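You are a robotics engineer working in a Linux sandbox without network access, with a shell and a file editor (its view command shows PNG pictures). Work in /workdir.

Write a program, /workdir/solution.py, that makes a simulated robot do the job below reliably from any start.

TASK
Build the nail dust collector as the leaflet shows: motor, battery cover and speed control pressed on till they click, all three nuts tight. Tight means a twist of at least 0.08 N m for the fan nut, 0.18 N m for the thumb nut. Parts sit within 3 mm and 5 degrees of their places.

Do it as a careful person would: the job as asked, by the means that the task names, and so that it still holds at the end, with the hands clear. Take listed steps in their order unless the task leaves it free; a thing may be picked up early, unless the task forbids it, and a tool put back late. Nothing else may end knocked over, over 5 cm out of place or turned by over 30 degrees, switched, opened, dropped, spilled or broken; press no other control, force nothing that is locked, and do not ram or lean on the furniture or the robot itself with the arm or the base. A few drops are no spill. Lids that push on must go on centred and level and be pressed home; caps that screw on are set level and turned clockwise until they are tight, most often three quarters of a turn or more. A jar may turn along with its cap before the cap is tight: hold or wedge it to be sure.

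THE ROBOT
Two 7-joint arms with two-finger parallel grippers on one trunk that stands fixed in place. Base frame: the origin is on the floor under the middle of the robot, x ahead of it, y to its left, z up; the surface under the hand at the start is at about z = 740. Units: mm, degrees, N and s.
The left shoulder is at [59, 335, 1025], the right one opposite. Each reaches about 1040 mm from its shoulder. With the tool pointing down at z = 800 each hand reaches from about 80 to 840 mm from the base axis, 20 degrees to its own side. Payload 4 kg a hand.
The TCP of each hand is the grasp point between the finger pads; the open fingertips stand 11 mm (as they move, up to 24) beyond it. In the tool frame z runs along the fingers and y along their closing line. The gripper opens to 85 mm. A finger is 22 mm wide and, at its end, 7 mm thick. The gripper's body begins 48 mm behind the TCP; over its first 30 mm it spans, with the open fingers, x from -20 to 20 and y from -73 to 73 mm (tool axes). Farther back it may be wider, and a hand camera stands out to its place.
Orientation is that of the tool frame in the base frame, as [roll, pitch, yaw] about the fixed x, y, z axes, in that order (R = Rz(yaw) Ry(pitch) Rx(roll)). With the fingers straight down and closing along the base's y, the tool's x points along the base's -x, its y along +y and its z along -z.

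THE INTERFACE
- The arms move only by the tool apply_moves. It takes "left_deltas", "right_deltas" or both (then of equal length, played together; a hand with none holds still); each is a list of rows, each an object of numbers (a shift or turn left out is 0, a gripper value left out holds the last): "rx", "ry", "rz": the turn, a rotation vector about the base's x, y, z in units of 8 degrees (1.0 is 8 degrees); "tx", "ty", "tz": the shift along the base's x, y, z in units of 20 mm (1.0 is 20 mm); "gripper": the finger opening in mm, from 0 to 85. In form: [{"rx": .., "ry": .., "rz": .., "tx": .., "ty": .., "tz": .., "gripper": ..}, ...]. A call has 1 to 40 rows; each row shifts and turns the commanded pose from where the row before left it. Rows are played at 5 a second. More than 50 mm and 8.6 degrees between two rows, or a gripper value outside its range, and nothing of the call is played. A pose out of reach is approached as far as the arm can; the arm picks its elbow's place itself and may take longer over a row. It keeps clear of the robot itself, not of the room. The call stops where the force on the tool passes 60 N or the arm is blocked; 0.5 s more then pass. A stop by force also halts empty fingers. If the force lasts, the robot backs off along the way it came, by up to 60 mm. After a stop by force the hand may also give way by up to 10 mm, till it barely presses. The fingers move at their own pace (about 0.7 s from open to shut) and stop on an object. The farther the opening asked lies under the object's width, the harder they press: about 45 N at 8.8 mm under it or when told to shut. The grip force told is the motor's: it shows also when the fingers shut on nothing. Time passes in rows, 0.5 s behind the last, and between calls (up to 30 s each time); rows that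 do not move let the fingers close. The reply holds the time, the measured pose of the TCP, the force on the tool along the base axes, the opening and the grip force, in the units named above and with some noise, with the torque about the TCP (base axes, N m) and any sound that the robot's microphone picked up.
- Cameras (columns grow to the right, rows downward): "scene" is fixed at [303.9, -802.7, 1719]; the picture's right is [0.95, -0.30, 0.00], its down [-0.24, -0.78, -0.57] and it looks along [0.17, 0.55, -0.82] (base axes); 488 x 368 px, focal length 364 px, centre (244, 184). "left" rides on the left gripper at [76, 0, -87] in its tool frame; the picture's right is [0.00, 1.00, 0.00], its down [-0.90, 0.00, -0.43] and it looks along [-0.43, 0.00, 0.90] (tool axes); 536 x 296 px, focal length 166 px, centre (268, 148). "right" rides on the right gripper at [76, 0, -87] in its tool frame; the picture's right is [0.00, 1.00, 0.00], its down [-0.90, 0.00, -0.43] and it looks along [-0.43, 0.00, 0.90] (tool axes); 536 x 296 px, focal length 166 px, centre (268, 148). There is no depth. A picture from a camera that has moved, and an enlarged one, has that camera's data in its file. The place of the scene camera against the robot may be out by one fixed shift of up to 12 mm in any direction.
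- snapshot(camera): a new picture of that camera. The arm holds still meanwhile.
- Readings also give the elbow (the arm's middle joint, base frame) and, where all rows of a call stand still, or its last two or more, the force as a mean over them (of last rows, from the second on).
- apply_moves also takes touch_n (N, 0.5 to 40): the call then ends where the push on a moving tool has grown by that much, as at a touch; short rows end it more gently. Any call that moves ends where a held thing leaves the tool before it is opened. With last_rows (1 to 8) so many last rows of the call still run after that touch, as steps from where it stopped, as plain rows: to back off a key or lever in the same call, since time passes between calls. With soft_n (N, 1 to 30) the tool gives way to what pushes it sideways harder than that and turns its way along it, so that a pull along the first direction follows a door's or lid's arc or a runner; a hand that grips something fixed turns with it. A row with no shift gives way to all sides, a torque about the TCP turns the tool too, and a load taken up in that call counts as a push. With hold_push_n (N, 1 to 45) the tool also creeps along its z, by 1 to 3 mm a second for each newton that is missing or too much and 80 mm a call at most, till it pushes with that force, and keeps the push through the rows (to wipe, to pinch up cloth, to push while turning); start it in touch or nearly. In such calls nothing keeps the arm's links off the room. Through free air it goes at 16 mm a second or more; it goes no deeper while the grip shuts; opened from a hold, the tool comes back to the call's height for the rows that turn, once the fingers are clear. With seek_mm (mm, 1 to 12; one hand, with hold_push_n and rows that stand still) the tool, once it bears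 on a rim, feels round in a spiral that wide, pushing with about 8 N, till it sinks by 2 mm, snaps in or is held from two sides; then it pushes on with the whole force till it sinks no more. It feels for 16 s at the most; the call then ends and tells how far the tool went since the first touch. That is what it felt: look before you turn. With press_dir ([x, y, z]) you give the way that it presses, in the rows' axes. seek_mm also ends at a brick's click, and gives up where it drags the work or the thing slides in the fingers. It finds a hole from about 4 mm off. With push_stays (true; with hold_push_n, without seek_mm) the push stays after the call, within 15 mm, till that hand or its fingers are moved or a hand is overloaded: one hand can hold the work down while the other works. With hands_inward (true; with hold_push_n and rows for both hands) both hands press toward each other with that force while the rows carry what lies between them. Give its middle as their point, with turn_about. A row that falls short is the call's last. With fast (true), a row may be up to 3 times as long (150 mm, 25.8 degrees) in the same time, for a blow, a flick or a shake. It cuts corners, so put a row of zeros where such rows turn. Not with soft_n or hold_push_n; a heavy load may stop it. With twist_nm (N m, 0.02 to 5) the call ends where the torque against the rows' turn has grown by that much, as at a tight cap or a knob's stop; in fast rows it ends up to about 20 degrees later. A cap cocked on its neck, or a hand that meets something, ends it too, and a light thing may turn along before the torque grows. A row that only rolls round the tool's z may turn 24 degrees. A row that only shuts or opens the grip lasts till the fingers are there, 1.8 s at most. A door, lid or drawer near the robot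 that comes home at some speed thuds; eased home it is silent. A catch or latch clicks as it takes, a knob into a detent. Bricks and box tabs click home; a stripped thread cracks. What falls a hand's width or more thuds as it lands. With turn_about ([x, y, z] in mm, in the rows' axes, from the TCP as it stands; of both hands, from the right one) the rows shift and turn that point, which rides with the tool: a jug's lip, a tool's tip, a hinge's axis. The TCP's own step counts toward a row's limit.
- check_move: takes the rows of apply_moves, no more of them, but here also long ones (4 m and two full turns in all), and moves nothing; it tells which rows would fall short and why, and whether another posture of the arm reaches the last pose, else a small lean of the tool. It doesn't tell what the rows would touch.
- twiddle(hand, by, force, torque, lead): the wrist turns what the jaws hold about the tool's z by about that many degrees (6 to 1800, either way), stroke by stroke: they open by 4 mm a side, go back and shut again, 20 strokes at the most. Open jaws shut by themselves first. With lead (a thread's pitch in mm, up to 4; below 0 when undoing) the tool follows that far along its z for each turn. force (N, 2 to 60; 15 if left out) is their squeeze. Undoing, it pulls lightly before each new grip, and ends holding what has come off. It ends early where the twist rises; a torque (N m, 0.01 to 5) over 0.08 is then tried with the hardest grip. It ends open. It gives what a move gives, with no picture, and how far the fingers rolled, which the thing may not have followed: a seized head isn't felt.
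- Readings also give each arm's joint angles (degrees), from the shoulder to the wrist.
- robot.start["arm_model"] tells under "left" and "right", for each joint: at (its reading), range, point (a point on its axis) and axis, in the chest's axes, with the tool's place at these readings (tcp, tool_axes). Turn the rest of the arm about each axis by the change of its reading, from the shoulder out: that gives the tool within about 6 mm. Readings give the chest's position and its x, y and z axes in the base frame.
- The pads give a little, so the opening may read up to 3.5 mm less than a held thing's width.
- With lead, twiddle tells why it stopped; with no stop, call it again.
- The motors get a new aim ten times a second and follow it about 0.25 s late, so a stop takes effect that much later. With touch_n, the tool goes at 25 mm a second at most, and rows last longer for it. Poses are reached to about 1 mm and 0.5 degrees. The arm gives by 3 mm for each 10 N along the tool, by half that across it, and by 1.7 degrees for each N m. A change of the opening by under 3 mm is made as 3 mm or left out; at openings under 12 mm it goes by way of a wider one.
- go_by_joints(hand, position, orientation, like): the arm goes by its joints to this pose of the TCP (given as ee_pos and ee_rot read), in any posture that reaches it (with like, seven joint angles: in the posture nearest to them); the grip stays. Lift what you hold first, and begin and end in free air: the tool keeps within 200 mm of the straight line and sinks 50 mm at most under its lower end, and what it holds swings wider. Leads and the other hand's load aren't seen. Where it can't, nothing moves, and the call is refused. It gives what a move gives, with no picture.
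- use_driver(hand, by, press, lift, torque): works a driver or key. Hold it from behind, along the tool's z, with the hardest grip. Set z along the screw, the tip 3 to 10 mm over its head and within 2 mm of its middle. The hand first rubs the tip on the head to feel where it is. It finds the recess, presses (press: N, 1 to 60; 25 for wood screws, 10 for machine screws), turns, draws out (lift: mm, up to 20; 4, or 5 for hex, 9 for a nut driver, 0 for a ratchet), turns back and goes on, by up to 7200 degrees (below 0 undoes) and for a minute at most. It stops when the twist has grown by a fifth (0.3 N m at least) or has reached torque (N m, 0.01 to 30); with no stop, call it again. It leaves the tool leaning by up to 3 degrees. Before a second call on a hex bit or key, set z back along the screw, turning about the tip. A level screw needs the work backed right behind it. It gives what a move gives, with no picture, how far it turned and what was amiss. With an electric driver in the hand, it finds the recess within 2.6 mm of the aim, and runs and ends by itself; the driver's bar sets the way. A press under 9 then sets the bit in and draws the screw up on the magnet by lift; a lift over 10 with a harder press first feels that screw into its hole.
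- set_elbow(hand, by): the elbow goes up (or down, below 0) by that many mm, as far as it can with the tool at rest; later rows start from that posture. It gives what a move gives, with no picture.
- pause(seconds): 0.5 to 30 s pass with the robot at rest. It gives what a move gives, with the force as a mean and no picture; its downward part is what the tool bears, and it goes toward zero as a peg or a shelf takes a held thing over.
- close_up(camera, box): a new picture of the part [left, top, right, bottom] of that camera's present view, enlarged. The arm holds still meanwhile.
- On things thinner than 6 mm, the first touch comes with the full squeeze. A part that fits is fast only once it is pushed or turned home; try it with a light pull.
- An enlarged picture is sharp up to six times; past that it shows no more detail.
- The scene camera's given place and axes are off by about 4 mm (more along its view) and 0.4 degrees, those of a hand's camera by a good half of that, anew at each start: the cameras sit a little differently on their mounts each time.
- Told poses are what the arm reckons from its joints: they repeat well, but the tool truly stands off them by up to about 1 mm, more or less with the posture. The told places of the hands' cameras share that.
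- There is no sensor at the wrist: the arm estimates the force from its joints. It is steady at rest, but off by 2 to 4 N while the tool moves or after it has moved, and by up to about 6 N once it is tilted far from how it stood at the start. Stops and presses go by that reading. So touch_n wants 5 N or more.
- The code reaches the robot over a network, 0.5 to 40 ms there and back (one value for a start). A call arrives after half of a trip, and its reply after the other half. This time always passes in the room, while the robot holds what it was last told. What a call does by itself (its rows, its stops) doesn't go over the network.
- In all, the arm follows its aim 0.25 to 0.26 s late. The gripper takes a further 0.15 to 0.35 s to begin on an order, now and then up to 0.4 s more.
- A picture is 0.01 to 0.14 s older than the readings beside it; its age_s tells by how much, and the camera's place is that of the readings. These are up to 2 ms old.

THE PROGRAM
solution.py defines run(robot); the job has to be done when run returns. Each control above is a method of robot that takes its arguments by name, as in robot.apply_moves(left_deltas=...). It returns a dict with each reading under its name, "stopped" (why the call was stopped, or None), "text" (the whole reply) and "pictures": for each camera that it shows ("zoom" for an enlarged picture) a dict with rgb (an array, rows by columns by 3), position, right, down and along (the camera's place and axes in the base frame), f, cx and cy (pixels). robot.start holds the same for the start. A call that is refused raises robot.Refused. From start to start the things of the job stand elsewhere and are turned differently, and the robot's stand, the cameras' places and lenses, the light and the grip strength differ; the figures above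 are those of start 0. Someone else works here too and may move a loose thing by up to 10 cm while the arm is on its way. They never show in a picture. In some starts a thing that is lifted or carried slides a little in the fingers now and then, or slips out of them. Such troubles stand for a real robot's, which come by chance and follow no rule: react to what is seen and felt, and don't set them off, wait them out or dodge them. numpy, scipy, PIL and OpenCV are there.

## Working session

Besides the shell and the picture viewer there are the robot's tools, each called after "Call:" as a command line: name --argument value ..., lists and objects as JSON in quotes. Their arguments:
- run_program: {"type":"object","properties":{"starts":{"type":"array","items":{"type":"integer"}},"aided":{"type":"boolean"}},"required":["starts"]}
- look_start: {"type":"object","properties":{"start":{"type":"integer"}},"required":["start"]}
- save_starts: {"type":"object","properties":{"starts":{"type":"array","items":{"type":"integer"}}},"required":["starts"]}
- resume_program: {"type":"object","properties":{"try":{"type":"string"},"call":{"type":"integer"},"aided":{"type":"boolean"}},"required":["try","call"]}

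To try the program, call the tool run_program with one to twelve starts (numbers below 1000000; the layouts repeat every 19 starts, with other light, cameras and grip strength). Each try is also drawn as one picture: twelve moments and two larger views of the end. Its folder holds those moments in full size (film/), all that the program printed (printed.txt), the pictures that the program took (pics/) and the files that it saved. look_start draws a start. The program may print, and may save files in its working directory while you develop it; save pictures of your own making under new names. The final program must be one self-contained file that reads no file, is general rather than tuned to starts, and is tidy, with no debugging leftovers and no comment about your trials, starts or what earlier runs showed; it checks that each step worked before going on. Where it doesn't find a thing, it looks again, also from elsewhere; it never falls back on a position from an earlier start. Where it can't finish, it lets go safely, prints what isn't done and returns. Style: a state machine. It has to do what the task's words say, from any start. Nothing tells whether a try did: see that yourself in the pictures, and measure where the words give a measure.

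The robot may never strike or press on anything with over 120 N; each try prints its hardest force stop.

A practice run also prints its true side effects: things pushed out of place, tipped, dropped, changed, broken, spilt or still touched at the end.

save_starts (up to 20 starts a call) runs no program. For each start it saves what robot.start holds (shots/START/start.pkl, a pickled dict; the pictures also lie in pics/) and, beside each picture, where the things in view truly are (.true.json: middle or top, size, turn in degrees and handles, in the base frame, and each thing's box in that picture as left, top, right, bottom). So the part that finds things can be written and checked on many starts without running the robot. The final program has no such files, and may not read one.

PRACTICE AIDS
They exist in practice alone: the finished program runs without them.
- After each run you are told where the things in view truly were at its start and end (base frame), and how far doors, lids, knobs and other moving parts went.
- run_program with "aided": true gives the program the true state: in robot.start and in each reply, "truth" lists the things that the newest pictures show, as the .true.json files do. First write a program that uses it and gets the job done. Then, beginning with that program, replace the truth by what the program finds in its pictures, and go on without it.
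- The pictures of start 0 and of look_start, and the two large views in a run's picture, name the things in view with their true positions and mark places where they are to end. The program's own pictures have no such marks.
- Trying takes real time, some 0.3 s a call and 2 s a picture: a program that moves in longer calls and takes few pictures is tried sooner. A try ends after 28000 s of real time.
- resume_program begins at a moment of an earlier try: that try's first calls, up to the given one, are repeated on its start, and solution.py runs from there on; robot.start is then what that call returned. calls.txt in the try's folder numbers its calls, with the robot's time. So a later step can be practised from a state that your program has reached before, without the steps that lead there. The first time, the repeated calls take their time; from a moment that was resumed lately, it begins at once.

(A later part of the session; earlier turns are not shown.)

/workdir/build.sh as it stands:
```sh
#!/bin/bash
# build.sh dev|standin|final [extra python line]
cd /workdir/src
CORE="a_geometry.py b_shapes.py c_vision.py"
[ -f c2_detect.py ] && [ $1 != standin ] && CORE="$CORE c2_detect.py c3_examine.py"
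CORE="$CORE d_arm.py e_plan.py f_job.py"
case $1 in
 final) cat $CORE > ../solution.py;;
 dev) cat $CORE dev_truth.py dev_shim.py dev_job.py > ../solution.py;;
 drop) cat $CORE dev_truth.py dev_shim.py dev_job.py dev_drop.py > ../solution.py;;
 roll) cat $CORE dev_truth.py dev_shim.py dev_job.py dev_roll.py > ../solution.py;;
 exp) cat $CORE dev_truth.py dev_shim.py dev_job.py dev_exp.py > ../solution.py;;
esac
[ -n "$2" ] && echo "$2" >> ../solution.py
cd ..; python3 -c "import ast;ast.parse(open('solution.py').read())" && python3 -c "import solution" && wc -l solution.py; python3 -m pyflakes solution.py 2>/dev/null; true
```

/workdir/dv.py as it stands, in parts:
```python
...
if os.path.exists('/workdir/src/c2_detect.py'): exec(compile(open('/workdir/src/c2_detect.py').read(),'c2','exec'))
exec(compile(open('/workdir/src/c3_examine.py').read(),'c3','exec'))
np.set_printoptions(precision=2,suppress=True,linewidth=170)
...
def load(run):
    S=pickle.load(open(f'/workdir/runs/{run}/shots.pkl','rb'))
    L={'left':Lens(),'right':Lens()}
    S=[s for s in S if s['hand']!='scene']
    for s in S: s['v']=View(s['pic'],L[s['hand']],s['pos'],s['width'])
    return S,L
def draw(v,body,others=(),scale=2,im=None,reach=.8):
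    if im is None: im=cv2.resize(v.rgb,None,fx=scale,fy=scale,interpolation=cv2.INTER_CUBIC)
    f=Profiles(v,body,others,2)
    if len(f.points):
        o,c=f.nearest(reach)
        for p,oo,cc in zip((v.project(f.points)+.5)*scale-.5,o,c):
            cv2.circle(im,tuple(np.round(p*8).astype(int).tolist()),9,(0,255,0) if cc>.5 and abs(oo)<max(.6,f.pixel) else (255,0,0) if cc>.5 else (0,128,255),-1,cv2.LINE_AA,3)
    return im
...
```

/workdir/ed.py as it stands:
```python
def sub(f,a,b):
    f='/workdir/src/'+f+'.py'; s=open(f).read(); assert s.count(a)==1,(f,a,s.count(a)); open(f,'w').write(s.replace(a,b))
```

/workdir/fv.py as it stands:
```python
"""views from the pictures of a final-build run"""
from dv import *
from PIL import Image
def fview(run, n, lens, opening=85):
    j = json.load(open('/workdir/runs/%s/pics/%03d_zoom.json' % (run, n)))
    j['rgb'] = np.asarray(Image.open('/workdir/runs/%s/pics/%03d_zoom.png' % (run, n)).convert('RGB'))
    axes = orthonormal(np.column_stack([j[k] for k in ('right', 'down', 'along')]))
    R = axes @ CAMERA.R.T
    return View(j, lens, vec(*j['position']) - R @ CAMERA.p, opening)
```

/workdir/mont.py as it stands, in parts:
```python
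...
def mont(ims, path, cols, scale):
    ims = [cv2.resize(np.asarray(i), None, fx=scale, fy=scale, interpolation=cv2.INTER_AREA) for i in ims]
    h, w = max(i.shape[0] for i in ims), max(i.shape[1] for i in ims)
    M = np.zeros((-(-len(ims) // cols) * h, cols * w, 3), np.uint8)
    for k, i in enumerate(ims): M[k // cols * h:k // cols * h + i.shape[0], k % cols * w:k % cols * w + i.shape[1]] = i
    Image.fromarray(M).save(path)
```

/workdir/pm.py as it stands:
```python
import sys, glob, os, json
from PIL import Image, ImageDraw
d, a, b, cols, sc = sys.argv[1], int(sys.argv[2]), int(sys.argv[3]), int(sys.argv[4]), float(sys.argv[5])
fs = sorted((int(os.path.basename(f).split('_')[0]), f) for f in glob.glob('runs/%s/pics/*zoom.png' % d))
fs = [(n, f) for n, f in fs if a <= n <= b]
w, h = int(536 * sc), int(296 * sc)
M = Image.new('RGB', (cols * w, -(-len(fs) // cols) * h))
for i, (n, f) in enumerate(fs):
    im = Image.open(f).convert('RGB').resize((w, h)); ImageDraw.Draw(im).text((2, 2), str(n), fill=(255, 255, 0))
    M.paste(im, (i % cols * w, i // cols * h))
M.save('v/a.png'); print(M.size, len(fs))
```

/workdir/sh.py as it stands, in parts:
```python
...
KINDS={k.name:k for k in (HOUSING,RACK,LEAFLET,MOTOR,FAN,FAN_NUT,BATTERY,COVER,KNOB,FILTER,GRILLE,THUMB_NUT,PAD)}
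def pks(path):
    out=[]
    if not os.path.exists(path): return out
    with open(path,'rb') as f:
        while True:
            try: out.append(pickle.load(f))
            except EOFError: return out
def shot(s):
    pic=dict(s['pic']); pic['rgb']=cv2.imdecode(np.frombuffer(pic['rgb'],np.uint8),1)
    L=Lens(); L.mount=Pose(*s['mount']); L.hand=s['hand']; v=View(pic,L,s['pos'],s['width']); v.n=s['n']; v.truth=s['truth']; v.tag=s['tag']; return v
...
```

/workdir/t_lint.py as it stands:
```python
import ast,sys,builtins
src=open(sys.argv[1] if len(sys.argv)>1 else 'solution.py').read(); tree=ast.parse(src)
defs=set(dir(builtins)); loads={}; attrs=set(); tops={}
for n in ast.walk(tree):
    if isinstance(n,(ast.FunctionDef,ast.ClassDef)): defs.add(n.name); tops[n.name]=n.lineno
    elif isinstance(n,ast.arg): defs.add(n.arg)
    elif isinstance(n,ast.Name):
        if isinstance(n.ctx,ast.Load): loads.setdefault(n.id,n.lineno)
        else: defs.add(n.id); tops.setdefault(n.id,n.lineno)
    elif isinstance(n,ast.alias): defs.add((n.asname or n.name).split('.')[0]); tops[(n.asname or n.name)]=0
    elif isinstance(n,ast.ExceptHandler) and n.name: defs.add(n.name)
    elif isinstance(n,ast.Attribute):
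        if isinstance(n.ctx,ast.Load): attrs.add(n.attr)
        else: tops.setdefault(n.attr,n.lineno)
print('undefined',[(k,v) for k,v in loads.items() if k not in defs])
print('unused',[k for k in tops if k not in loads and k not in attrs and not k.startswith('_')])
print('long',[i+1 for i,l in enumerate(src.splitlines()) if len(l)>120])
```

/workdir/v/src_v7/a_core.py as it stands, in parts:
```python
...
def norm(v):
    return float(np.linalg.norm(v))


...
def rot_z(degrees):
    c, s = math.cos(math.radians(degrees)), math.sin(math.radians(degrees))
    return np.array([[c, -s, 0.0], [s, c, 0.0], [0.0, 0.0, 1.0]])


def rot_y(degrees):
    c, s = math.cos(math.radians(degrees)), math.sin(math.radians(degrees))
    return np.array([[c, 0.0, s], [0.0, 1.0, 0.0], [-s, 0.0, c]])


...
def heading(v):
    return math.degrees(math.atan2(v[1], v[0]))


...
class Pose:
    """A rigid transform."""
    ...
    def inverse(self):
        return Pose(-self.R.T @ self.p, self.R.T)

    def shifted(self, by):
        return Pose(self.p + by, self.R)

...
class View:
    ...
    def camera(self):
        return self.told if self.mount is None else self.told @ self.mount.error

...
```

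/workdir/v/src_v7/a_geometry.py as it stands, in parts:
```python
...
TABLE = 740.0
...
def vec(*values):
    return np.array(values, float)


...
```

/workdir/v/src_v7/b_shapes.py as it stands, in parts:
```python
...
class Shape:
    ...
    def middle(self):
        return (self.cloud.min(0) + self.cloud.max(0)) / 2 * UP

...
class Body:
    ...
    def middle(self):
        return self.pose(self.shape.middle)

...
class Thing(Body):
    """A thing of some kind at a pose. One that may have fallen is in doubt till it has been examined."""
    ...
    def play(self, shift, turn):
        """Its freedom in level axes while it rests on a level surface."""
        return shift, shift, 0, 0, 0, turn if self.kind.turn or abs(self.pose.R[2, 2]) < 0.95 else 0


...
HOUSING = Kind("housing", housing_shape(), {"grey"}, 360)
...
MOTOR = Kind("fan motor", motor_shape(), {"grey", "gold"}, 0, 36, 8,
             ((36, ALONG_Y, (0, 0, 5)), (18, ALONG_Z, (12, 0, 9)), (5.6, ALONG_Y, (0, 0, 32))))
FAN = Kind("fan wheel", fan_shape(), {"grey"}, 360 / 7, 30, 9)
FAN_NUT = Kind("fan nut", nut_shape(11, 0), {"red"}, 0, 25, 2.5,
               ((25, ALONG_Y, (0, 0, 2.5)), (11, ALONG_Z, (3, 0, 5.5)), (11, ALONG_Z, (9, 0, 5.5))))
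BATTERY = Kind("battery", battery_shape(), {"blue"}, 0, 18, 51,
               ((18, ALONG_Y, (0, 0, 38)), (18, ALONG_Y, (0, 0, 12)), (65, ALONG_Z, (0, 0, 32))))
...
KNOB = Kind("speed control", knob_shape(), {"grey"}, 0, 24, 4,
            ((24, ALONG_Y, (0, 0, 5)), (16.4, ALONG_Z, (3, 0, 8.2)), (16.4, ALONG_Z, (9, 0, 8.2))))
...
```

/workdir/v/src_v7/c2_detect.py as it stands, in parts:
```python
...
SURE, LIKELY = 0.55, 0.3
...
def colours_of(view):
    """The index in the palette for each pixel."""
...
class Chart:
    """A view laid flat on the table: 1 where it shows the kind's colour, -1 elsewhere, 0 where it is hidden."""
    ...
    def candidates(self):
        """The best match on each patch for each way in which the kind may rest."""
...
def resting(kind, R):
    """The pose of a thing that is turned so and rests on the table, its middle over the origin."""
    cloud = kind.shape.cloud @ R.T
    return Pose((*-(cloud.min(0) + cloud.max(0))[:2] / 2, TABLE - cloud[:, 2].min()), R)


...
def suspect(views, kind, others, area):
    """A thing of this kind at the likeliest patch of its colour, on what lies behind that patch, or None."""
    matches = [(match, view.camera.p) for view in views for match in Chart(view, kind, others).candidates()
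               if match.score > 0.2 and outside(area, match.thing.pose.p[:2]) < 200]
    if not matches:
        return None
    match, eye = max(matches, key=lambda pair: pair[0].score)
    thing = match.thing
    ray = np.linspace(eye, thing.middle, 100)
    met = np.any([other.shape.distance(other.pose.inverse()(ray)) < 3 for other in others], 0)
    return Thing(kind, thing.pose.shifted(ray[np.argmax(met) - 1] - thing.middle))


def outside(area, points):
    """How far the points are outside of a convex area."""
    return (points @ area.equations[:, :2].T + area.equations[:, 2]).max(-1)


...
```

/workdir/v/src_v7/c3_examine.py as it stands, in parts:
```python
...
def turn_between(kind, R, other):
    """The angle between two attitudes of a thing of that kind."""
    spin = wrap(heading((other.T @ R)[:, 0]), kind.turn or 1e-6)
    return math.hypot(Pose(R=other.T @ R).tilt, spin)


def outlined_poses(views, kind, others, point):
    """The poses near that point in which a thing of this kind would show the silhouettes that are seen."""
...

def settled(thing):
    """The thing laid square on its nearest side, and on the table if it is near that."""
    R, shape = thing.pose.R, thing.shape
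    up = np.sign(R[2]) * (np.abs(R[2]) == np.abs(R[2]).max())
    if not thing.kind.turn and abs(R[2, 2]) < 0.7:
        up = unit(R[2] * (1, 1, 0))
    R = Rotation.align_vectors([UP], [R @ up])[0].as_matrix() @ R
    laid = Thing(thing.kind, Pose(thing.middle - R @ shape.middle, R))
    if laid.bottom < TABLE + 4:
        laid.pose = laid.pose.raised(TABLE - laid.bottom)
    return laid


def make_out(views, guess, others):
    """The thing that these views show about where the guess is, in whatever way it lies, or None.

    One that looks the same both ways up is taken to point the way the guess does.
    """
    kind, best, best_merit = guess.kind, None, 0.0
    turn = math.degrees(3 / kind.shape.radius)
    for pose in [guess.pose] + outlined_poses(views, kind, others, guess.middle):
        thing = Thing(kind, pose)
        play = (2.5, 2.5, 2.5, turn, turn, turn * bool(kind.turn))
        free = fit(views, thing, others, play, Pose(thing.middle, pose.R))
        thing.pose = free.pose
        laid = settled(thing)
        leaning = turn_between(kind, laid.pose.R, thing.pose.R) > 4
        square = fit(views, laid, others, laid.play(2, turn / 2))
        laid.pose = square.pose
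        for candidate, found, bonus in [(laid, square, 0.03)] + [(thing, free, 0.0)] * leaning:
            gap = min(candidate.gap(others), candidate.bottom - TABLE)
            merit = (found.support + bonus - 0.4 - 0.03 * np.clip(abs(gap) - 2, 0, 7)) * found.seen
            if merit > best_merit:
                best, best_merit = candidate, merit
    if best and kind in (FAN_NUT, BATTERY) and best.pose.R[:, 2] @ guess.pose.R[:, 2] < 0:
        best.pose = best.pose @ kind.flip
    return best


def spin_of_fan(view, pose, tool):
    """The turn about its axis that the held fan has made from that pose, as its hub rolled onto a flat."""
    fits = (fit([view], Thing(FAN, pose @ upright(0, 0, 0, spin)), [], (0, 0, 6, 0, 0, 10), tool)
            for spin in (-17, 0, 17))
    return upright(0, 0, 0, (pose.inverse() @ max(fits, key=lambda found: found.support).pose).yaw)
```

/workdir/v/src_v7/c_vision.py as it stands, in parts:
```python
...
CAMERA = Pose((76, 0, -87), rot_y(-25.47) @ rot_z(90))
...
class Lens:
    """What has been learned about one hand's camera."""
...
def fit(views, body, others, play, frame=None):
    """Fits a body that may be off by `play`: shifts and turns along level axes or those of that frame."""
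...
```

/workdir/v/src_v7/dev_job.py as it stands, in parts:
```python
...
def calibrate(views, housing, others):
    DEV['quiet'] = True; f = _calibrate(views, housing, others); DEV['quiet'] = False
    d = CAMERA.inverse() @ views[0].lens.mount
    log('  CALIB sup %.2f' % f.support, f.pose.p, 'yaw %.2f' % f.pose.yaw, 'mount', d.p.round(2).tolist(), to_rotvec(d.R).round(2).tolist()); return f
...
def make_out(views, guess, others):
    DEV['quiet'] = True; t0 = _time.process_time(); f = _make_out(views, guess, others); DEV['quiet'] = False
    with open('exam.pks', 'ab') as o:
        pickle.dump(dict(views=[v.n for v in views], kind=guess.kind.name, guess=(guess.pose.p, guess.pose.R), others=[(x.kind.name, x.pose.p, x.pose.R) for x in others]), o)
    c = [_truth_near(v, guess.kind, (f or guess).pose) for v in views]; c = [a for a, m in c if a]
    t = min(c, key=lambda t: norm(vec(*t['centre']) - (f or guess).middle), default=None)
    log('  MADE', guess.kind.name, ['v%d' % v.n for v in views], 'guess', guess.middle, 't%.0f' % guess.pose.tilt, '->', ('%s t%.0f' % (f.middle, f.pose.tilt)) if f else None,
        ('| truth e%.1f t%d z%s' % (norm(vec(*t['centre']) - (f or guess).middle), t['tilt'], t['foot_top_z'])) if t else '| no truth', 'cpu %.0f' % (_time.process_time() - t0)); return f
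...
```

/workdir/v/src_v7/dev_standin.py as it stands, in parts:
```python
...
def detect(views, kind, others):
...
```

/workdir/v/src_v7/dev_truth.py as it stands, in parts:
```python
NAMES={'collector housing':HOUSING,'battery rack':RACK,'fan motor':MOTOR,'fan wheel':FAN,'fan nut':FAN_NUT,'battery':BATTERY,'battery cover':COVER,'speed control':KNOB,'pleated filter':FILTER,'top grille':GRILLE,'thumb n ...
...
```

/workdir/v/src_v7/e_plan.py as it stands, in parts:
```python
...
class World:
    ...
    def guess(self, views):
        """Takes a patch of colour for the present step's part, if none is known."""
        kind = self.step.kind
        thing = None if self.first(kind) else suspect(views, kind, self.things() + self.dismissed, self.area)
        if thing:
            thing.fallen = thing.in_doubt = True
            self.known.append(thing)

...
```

View /workdir/v/a.png

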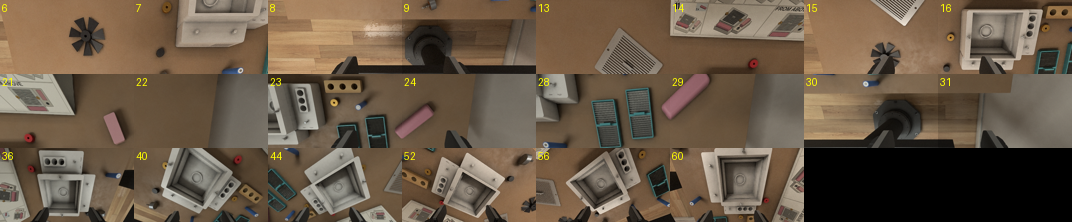

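```bash
cd /workdir && cat >> fv.py <<'EOF'
def foverview(run, n, lens, opening=85):
    T = [fview(run, n + k, lens, opening) for k in range(4)]
    v = T[0]; v.rgb = np.vstack([np.hstack([T[0].rgb, T[1].rgb]), np.hstack([T[2].rgb, T[3].rgb])]); v.size = vec(v.rgb.shape[1], v.rgb.shape[0]); return v
EOF
cat > t_71.py <<'EOF'
from fv import *
run = '049_start71'
L = Lens(); ov = foverview(run, 6, L); colours_of(ov)
h = detect([ov, foverview(run, 13, L)], HOUSING, [], SURE).thing
f = calibrate([fview(run, n, L) for n in (52, 56, 60)], h, []); h.pose = f.pose
print(f.support, h.pose.p, (CAMERA.inverse() @ L.mount).p)
others = [h]
for k in (FAN, KNOB): others.append(detect([ov], k, others, SURE).thing)
O = [foverview(run, 211, L, 26)]
print([ (m.score, m.thing.middle) for m in Chart(O[0], MOTOR, others).candidates()])
V = [fview(run, n, L) for n in (246, 249, 253)]
g = max(Chart(O[0], MOTOR, others).candidates(), key=lambda m: m.score - abs(m.thing.middle[1] - 250) / 300).thing
print('guess', g.middle, g.pose.tilt)
P = outlined_poses(V, MOTOR, others, g.middle)
ims = []
for pose in [g.pose] + P:
    t = Thing(MOTOR, pose); turn = math.degrees(3 / MOTOR.shape.radius)
    fr = fit(V, t, others, (2.5, 2.5, 2.5, turn, turn, 0), Pose(t.middle, pose.R)); t.pose = fr.pose
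    print(t.middle, '%.0f' % t.pose.tilt, 'sup %.2f seen %.2f bottom %.1f' % (fr.support, fr.seen, t.bottom))
    ims += [draw(v, t, others, 1) for v in V]
print(make_out(V, g, others))
ims = ims[:6] + [np.repeat((np.isin(colours_of(v), [1, 3]) * 255).astype(np.uint8)[..., None], 3, 2) for v in V]
mont(ims, 'v/a.png', 3, 1)
EOF
python3 t_71.py
```

```text
0.7857707930475125 [640.97  33.56 740.  ] [ 0.86 -0.7  -0.92]
[(0.20072899758815765, array([ 351.74, -178.57,  761.5 ])), (0.2841569483280182, array([ 357.26, -180.72,  758.  ])), (0.33787205815315247, array([ 477.12, -207.96,  761.5 ])), (0.4228722155094147, array([ 471.58, -200.38,  758.  ])), (0.3399062752723694, array([ 545.72, -203.51,  761.5 ])), (0.43032902479171753, array([ 530.33, -195.43,  758.  ])), (0.17311809957027435, array([ 655.9 , -158.64,  761.5 ])), (0.3081704378128052, array([ 657.39, -145.23,  758.  ])), (0.1656879335641861, array([425.39, -72.4 , 761.5 ])), (0.1676759570837021, array([426.3 , -76.09, 758.  ])), (0.27147194743156433, array([351.75,  66.23, 761.5 ])), (0.3523184359073639, array([347.14,  65.28, 758.  ])), (0.22344732284545898, array([622.97, 162.54, 761.5 ])), (0.2990487813949585, array([606.6 , 150.54, 758.  ])), (0.34378594160079956, array([352.05, 197.07, 761.5 ])), (0.38380491733551025, array([357.58, 192.62, 758.  ])), (0.3122042715549469, array([681.71, 318.69, 761.5 ])), (0.34524843096733093, array([682.44, 312.65, 758.  ])), (0.34363093972206116, array([519.76, 247.15, 761.5 ])), (0.34707877039909363, array([526.05, 256.72, 758.  ]))]
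guess [519.76 247.15 761.5 ] 0.0
[522.31 249.2  762.56] 5 sup 0.22 seen 2.60 bottom 739.7
[511.71 263.58 760.85] 84 sup 0.26 seen 2.11 bottom 740.6
[513.35 261.47 759.05] 93 sup 0.32 seen 2.08 bottom 741.3
[522.58 258.66 760.81] 116 sup 0.18 seen 1.96 bottom 746.2
[518.83 255.65 763.21] 36 sup 0.19 seen 2.61 bottom 735.4
[516.43 253.53 761.92] 75 sup 0.19 seen 2.33 bottom 739.2
[522.53 262.72 758.66] 136 sup 0.15 seen 1.69 bottom 741.3
[515.18 261.11 760.03] 124 sup 0.26 seen 1.69 bottom 745.6
[511.32 264.4  761.72] 80 sup 0.26 seen 2.21 bottom 740.4
[523.06 261.79 757.03] 141 sup 0.13 seen 1.67 bottom 738.6
[523.54 258.76 763.36] 101 sup 0.15 seen 2.05 bottom 746.4
None
```

View /workdir/v/a.png

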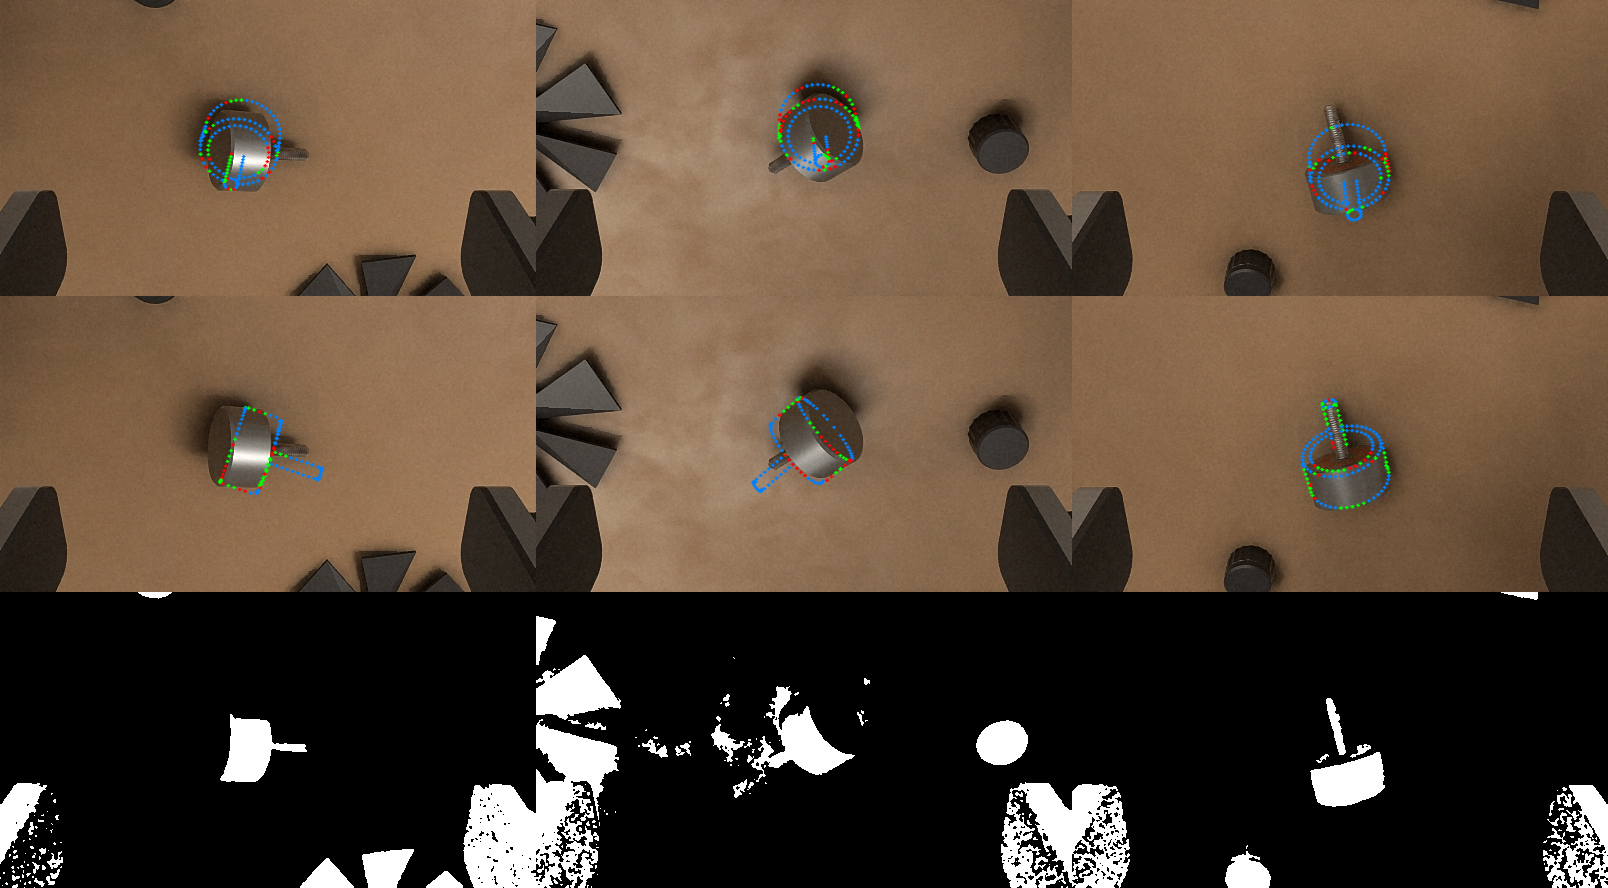

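```bash
cd /workdir && ls *.py | tr '\n' ' '; echo; grep -l make_out *.py; cat t_exam.py 2>/dev/null | head -50; grep -h " MADE " runs/*/log.txt | grep -c .; grep " MADE " runs/*/log.txt | grep -E "None.*truth e[0-9]\.|None.*truth e[12][0-9]\." | cut -c1-200
```

```text
devfit.py dv.py ed.py exp.py fith.py fv.py lib0.py mkdrops.py mont.py pm.py sh.py shd.py showstarts.py solution.py t1.py t_36.py t_36b.py t_43.py t_48.py t_59.py t_61.py t_61b.py t_62.py t_71.py t_cal.py t_cal2.py t_cal3.py t_col.py t_dark.py t_det.py t_det2.py t_det3.py t_ex.py t_fan.py t_fk.py t_h.py t_lint.py t_p2.py t_parts.py t_plan.py t_slide.py t_slips.py t_t2.py t_t3.py t_t4.py t_tune.py t_v.py 
solution.py
t_36.py
t_71.py
180
```

```bash
cd /workdir && cat t_ex.py; cat mkdrops.py; cat src/dev_truth.py; grep " MADE " runs/*/log.txt | grep -v "> None" | awk '{for(i=1;i<=NF;i++) if($i=="truth" && $(i+1) ~ /^e/) {e=substr($(i+1),2)+0; if(e>3) print}}' | cut -c1-220
```

```text
from sh import *
import dv
D=pickle.load(open('v/drops.pkl','rb')); ims=[]; rng=np.random.default_rng(0)
args=[a for a in sys.argv[1:] if a[0]!='-']
ids=[int(a) for a in args if a.isdigit()]+[i for a in args for i,d in enumerate(D) if not a.isdigit() and (a=='all' or d['target']['name'].endswith(a))]
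if '-v' in sys.argv: dv.DEBUG=True
def views_of(d):
    V=[shot(s) for s in d['shots']]; colours_of(V[0])
    for v in V: v.lens.table_hue=V[0].lens.table_hue
    return V
out=[]
for i in ids:
    d=D[i]; V=views_of(d); T=d['target']; kind=NAMES[T['name']]; c=vec(*T['centre'])
    others=[Thing(KINDS[k],Pose(p,R)) for k,p,R in d['known']]
    guess=Thing(kind,upright(*(c[:2]+rng.normal(size=2)*5),TABLE,rng.uniform(0,360)))
    t=time.time(); f=examine(V[1:],guess,others)
    if f is None: s='NONE'
    else:
        e=f.middle-c; bad=norm(e)>3.5 or abs(f.pose.tilt-T['tilt'])>7
        s='%s e%.0f t%.0f m%.2f'%('BAD' if bad else 'ok',norm(e),f.pose.tilt,examine.merit)
    out.append('%d %s t%d z%d: %s (%.0fs)'%(i,kind.name[-6:],T['tilt'],max(0,T['foot_top_z'][0]-740),s,time.time()-t))
    if '-v' in sys.argv: print(out[-1],c)
    for v in V[1:]: ims.append(text(np.ascontiguousarray((draw(v,f,others,1) if f else v.rgb)[:,120:416]),'%d'%i))
print(' | '.join(out))
if '-p' in sys.argv: mont(ims,'v/a.png',6,.8)
from sh import *
D=[]
for run in sorted(glob.glob('runs/027_start*')):
    S=[s for s in pks(run+'/shots.pks') if s['tag'].startswith('drop') and s['extra']]
    G={}
    for s in S: G.setdefault(s['tag'],[]).append(s)
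    A=pks(run+'/shots.pks')
    for tag,g in G.items():
        if len(g)<4: continue
        t=g[0]['extra']['target']
        if t['centre'][2]<700: continue
        D.append(dict(run=run[5:],tag=tag,shots=g[:4],target=t,known=g[0]['extra']['known']))
pickle.dump(D,open('v/drops.pkl','wb'))
print(len(D)); print(D[0]['target'])
import collections
for name in sorted({d['target']['name'] for d in D}):
    print(name, ' '.join('%d:t%d/z%d'%(i,d['target']['tilt'],max(0,d['target']['foot_top_z'][0]-740)) for i,d in enumerate(D) if d['target']['name']==name))
NAMES={'collector housing':HOUSING,'battery rack':RACK,'fan motor':MOTOR,'fan wheel':FAN,'fan nut':FAN_NUT,'battery':BATTERY,'battery cover':COVER,'speed control':KNOB,'pleated filter':FILTER,'top grille':GRILLE,'thumb nut':THUMB_NUT,'wrist pad':PAD}
def true_pose(t):
    k=NAMES[t['name']]; c=vec(*t['centre']); z=t['foot_top_z'][0]
    if k is HOUSING: return Pose(vec(c[0],c[1],TABLE)+rot_z(t['yaw']+90)@vec(25,35,0),rot_z(t['yaw']+90))
    if k in (MOTOR,BATTERY) and t['tilt']>60:
        R=rot_z(t['yaw'])@rot_y(90); return Pose(vec(c[0],c[1],TABLE+k.width/2)-R[:,2]*t['size'][2]/2,R)
    return upright(c[0],c[1],z,t['yaw']+(90 if k is COVER else 0))
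```

```bash
cd /workdir && cat sh.py | head -30; grep -n "def play" -A8 src/b_shapes.py; cat t_36.py | head -20; ls runs/*/exam.pks | wc -l
```

```text
# sh.py cols scale run:n,n,n ...  -> v/a.png with the recorded fits drawn
from dv import *
KINDS={k.name:k for k in (HOUSING,RACK,LEAFLET,MOTOR,FAN,FAN_NUT,BATTERY,COVER,KNOB,FILTER,GRILLE,THUMB_NUT,PAD)}
def pks(path):
    out=[]
    if not os.path.exists(path): return out
    with open(path,'rb') as f:
        while True:
            try: out.append(pickle.load(f))
            except EOFError: return out
def shot(s):
    pic=dict(s['pic']); pic['rgb']=cv2.imdecode(np.frombuffer(pic['rgb'],np.uint8),1)
    L=Lens(); L.mount=Pose(*s['mount']); L.hand=s['hand']; v=View(pic,L,s['pos'],s['width']); v.n=s['n']; v.truth=s['truth']; v.tag=s['tag']; return v
if __name__=='__main__':
    ims=[]
    for a in sys.argv[3:]:
        run,ns=a.split(':'); S=pks(f'runs/{run}/shots.pks'); F={f['n']:f for f in pks(f'runs/{run}/fits.pks')}
        for n in ns.split(','):
            raw=n.endswith('r'); n=int(n.rstrip('r')); v=shot(S[n]); f=F.get(n); sc=296/v.rgb.shape[0]
            im=cv2.resize(v.rgb,None,fx=sc,fy=sc,interpolation=cv2.INTER_AREA)
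            if f and not raw: im=draw(v,Body(KINDS[f['kind']].shape,Pose(*f['out'])),[Body(KINDS[k].shape,Pose(p,R)) for k,p,R in f['others']],sc,im)
            ims.append(text(im,'%s v%d %s %s'%(run[4:],n,v.tag,'%.2f'%f['support'] if f else '')))
    mont(ims,'v/a.png',int(sys.argv[1]),float(sys.argv[2]))
343:    def play(self, shift, turn):
344-        """Its freedom in level axes while it rests on a level surface."""
345-        return shift, shift, 0, 0, 0, turn if self.kind.turn or abs(self.pose.R[2, 2]) < 0.95 else 0
346-
347-
348-ALONG_X, ALONG_Y, ALONG_Z = rot_z(90), np.eye(3), rot_y(90) @ rot_z(90)
349-
350-HOUSING = Kind("housing", housing_shape(), {"grey"}, 360)
351-RACK = Kind("battery rack", rack_shape(), {"wood", "gold"})
from t_plan import *
def pks(f):
    o=[]
    with open(f,'rb') as h:
        while True:
            try:o.append(pickle.load(h))
            except EOFError: return o
K={k.name:k for k in [HOUSING,RACK,LEAFLET]+[s.kind for s in STEPS]}
ex=pks('runs/029_start36/exam.pks')[4]
S,L=loads('029_start36')
others=[Thing(K[n],Pose(p,R)) for n,p,R in ex['others']]
nut=make_out([S[i]['v'] for i in ex['views']],Thing(K[ex['kind']],Pose(*ex['guess'])),others)
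print(nut.pose.p,nut.pose.R)
w=World(); w.known=others[:-2]+[nut]; w.done=2; w.calibrated=True
w.area=ConvexHull(np.vstack([t.cloud[:,:2] for t in w.known if t.kind is not LEAFLET]))
for t in w.known: print(t.kind.name,t.pose.p,'gap %.0f'%nut.gap([t],200) if t is not nut else '')
r=R(); r.start=pickle.load(open('shots/17/start.pkl','rb')); arms=[Arm(r,h,Ear()) for h in HANDS]
pickle.dump(([(t.kind.name,t.pose.p,t.pose.R) for t in w.known]),open('v/w36.pkl','wb'))
for arm in arms:
    for ml in range(3):
26
```

```bash
cd /workdir && python3 - <<'EOF'
from ed import sub
sub('c3_examine', '''def settled(thing):
''', '''def edged_pose(views, kind, others, point):
    """The resting pose near that point that the edges bear out best; bare metal shows no whole silhouette."""
    poses = [resting(kind, rot_z(yaw) @ rot_y(tilt)).shifted(point * (1, 1, 0))
             for tilt in (0, 90, 120, 180) for yaw in range(0, kind.turn and 360 or 1 + 359 * (tilt % 180 > 0), 20)]
    fits = (fit(views, thing, others, thing.play(12, 10)) for thing in (Thing(kind, pose) for pose in poses))
    return max(fits, key=lambda found: found.support * found.seen).pose


def settled(thing):
''')
sub('c3_examine', '''    for pose in [guess.pose] + outlined_poses(views, kind, others, guess.middle):
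''', '''    poses = outlined_poses(views, kind, others, guess.middle)
    for pose in [guess.pose, *poses, edged_pose(views, kind, others, guess.middle)]:
''')
EOF
cat > t_ex2.py <<'EOF'
from sh import *
import dv
rows = []
for f in sorted(glob.glob('runs/*/exam.pks'))[int(sys.argv[1])::2]:
    run = f.split('/')[1]; S = pks('runs/%s/shots.pks' % run); by = {s['n']: s for s in S}
    for k, ex in enumerate(pks(f)):
        if not ex['views']: continue
        V = [shot(by[n]) for n in ex['views']]
        first = next((s for s in S if s['hand'] == V[0].lens.hand and s['tag'].startswith('survey')), None)
        if first is None: continue
        o = shot(first); colours_of(o)
        for v in V: v.lens.table_hue = o.lens.table_hue
        kind = KINDS[ex['kind']]; others = [Thing(KINDS[n], Pose(p, R)) for n, p, R in ex['others']]
        g = Thing(kind, Pose(*ex['guess']))
        T = [t for v in V for t in v.truth if NAMES.get(t['name']) is kind]
        t = min(T, key=lambda t: norm(vec(*t['centre']) - g.middle), default=None)
        t0 = time.time(); p = Thing(kind, edged_pose(V, kind, others, g.middle)); dt = time.time() - t0
        fr = fit(V, p, others, p.play(1, 2))
        real = t is not None and norm(vec(*t['centre']) - g.middle) < 40
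        print(run[:3] + run[9:], k, kind.name, 'real t%d z%d e%.0f' % (t['tilt'], t['foot_top_z'][0] - 740, norm(vec(*t['centre']) - p.middle)) if real else 'FALSE', 't%.0f sup %.2f %.0fs' % (p.pose.tilt, fr.support, dt), flush=True)
EOF
python3 t_71.py | tail -1; (python3 t_ex2.py 0 > v/e0.txt 2>&1 & python3 t_ex2.py 1 > v/e1.txt 2>&1; wait); cat v/e0.txt v/e1.txt | wc -l;  cat v/e0.txt v/e1.txt | grep FALSE | awk '{print $(NF-1)}' | sort -n | tail -8 | tr '\n' ' '; echo; cat v/e0.txt v/e1.txt | grep real | grep -vE " e[0-3] " | head -30; cat v/e0.txt v/e1.txt | awk '{print $NF}' | sort | uniq -c | tr '\n' ' '
```

```text
None
Still running in the background as job /tmp/bash_jobs.1000/590cfddd73d2 (pid 13374).
```

```bash
cd /workdir && cat v/e0.txt v/e1.txt | wc -l; head -20 v/e0.txt; cat >> t_71.py <<'EOF'
p = Thing(MOTOR, edged_pose(V, MOTOR, others, g.middle)); print(p.middle, p.pose.tilt, heading(p.pose.R[:, 2]), fit(V, p, others, p.play(1, 2)))
fr = fit(V, p, others, (2.5, 2.5, 2.5, 9, 9, 0), Pose(p.middle, p.pose.R)); q = Thing(MOTOR, fr.pose); print(q.middle, q.pose.tilt, fr.support, fr.seen, q.bottom)
mont([draw(v, t, others, 1) for t in (p, q) for v in V], 'v/a.png', 3, 1)
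EOF
python3 t_71.py | tail -3
```

```text
127
0290 0 fan motor real t90 z-1 e1 t90 sup 0.62 7s
0290 1 fan motor real t90 z-4 e0 t90 sup 0.67 6s
0290 2 fan motor real t0 z0 e1 t0 sup 0.73 6s
0290 3 fan nut real t90 z-5 e1 t90 sup 0.72 4s
0290 4 fan nut real t0 z0 e1 t0 sup 0.85 4s
0290 5 battery real t90 z-1 e1 t90 sup 0.82 4s
0290 6 battery real t0 z0 e1 t0 sup 0.83 6s
02932 0 fan motor real t0 z0 e1 t0 sup 0.65 6s
02932 1 fan motor real t0 z0 e1 t0 sup 0.66 6s
02932 2 fan wheel real t0 z0 e1 t0 sup 0.81 21s
02932 3 fan nut real t180 z0 e1 t0 sup 0.74 5s
02932 4 fan nut real t180 z0 e1 t0 sup 0.70 4s
02932 5 fan nut real t90 z-5 e1 t90 sup 0.56 5s
02932 6 fan nut real t0 z0 e1 t0 sup 0.76 5s
02932 7 fan nut real t0 z43 e43 t0 sup 0.00 1s
02932 8 fan nut real t0 z37 e30 t120 sup 0.32 4s
02932 9 fan nut real t0 z37 e29 t120 sup 0.29 5s
02936 0 fan motor FALSE t90 sup 0.20 6s
02936 1 fan motor real t121 z-14 e1 t120 sup 0.54 6s
02936 2 fan motor real t90 z-2 e1 t90 sup 0.50 6s
None
[517.77 253.71 753.84] 119.99999999999999 124.91860586383653 Fit(pose=<dv.Pose object at 0x7f64826de6f0>, support=0.33762486862147173, seen=1.9702380952380953)
[514.65 257.81 755.77] 108.03911227375082 0.6307339038888755 1.9702380952380953 739.733995948378
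```

View /workdir/v/a.png

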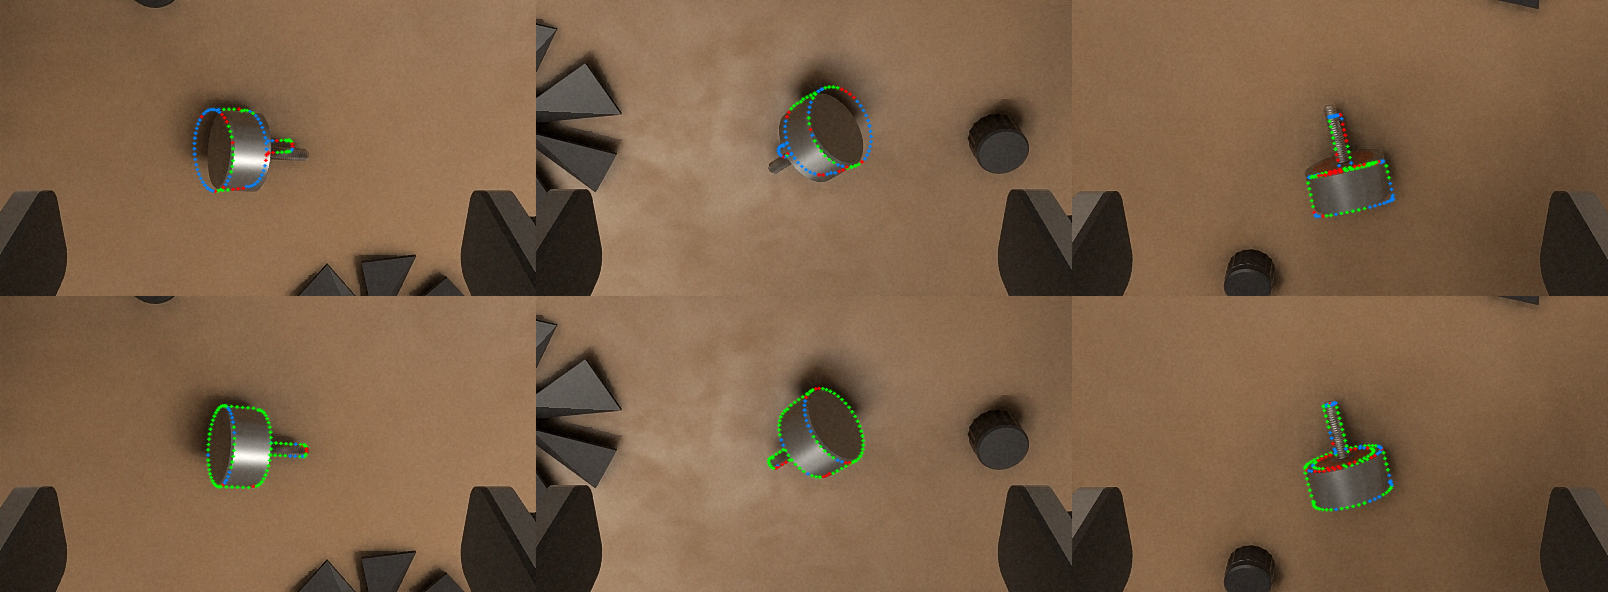

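```bash
cd /workdir && cat /tmp/bash_jobs.1000/590cfddd73d2/stdout | cut -c1-400
```

```text
None
180
0.23 0.30 0.33 0.36 0.41 0.70 0.83 0.87 
02932 7 fan nut real t0 z43 e43 t0 sup 0.00 1s
02932 8 fan nut real t0 z37 e30 t120 sup 0.32 4s
02932 9 fan nut real t0 z37 e29 t120 sup 0.29 5s
03041 0 battery real t0 z0 e18 t0 sup 0.17 5s
04759 15 filter real t90 z0 e33 t90 sup 0.17 29s
04763 1 battery cover real t107 z0 e5 t0 sup 0.38 8s
0294 6 battery real t72 z-4 e7 t120 sup 0.39 4s
      3 10s       6 11s       4 12s       6 13s       1 14s       1 15s       3 16s       3 17s       3 18s       1 19s       1 1s       1 20s       2 21s       2 22s       7 23s       1 24s       1 29s       1 30s       2 3s      35 4s      38 5s      24 6s      12 7s      18 8s       4 9s 
```

```bash
cd /workdir && cat v/e0.txt v/e1.txt | grep FALSE | grep -E "sup 0.[4-9]"; python3 - <<'EOF'
import re
s = open('/workdir/src/c3_examine.py').read()
a = s.index('def edged_pose'); b = s.index('def settled')
s = s[:a] + '''def edged_pose(views, kind, others, point):
    """The resting pose near that point that the edges bear out best."""
    things = [Thing(kind, resting(kind, rot_z(yaw) @ rot_y(tilt)).shifted(point * (1, 1, 0)))
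              for tilt in (0, 90, 105, 120, 180) for yaw in range(0, 360 if tilt % 180 else int(kind.turn) + 1, 20)]
    fits = (fit(views, thing, others, thing.play(12, 10)) for thing in things)
    return max(fits, key=lambda found: found.support * found.seen).pose


''' + s[b:]
a = s.index('def make_out'); b = s.index('def spin_of_fan')
s = s[:a] + '''def borne_out(views, kind, others, poses):
    """The thing near one of these poses that shows best in the views and rests on something, or None."""
    best, best_merit = None, 0.0
    turn = math.degrees(3 / kind.shape.radius)
    for pose in poses:
        thing = Thing(kind, pose)
        play = (2.5, 2.5, 2.5, turn, turn, turn * bool(kind.turn))
        free = fit(views, thing, others, play, Pose(thing.middle, pose.R))
        thing.pose = free.pose
        laid = settled(thing)
        leaning = turn_between(kind, laid.pose.R, thing.pose.R) > 4
        square = fit(views, laid, others, laid.play(2, turn / 2))
        laid.pose = square.pose
        for candidate, found, bonus in [(laid, square, 0.03)] + [(thing, free, 0.0)] * leaning:
            gap = min(candidate.gap(others), candidate.bottom - TABLE)
            merit = (found.support + bonus - 0.4 - 0.03 * np.clip(abs(gap) - 2, 0, 7)) * found.seen
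            if merit > best_merit:
                best, best_merit = candidate, merit
    return best


def make_out(views, guess, others):
    """The thing that these views show about where the guess is, in whatever way it lies, or None.

    Bare metal may mirror the table and show no whole silhouette; then the edges have to do.
    A thing that looks the same both ways up is taken to point the way the guess does.
    """
    kind, point = guess.kind, guess.middle
    best = (borne_out(views, kind, others, [guess.pose] + outlined_poses(views, kind, others, point))
            or borne_out(views, kind, others, [edged_pose(views, kind, others, point)]))
    if best and kind in (FAN_NUT, BATTERY) and best.pose.R[:, 2] @ guess.pose.R[:, 2] < 0:
        best.pose = best.pose @ kind.flip
    return best


''' + s[b:]
open('/workdir/src/c3_examine.py', 'w').write(s)
from ed import sub
sub('c2_detect', '''    matches = [(match, view.camera.p) for view in views for match in Chart(view, kind, others).candidates()
               if match.score > 0.2 and outside(area, match.thing.pose.p[:2]) < 200]
    if not matches:
        return None
    match, eye = max(matches, key=lambda pair: pair[0].score)
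    thing = match.thing
''', '''    matches = [(match.score - max(beyond - 30, 0) / 400, match.thing, view.camera.p)
               for view in views for match in Chart(view, kind, others).candidates()
               if match.score > 0.2 and (beyond := outside(area, match.thing.pose.p[:2])) < 200]
    if not matches:
        return None
    _, thing, eye = max(matches, key=lambda match: match[0])
''')
EOF
python3 t_71.py | tail -3
```

```text
04759 4 battery FALSE t0 sup 0.70 5s
04759 14 filter FALSE t180 sup 0.87 23s
0294 2 fan nut FALSE t0 sup 0.83 4s
05073 13 thumb nut FALSE t120 sup 0.41 4s
Thing(shape=<dv.Shape object at 0x7f4d6e9476f0>, pose=<dv.Pose object at 0x7f4d62177c50>)
[514.6  257.97 756.48] 105.0 125.59454496075689 Fit(pose=<dv.Pose object at 0x7f4d62164e90>, support=0.5444277509501285, seen=2.1011904761904763)
[514.57 257.87 756.02] 107.54028730044408 0.6585768136448155 2.0952380952380953 739.9152302760971
```

```bash
cd /workdir && python3 - <<'EOF'
import glob, json, collections
from PIL import Image
C = collections.Counter()
for f in glob.glob('runs/*/pics/000_left.json') + glob.glob('runs/*/pics/000_right.json'):
    j = json.load(open(f)); C[(j['f'], j['cx'], j['cy'], Image.open(f[:-4] + 'png').size)] += 1
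print(C)
EOF
./build.sh final; python3 t_lint.py; ./build.sh dev "DEV.update(limit=4500, joints=True)"
```

```text
Counter({(166.3, 268.0, 148.0, (536, 296)): 224})
2282 solution.py
undefined []
unused ['survey', 'examine', 'approach', 'carry', 'set_down', 'insert', 'screw', 'release', 'tamp', 'retake', 'check', 'recover', 'resume', 'finish']
long []
2462 solution.py
```

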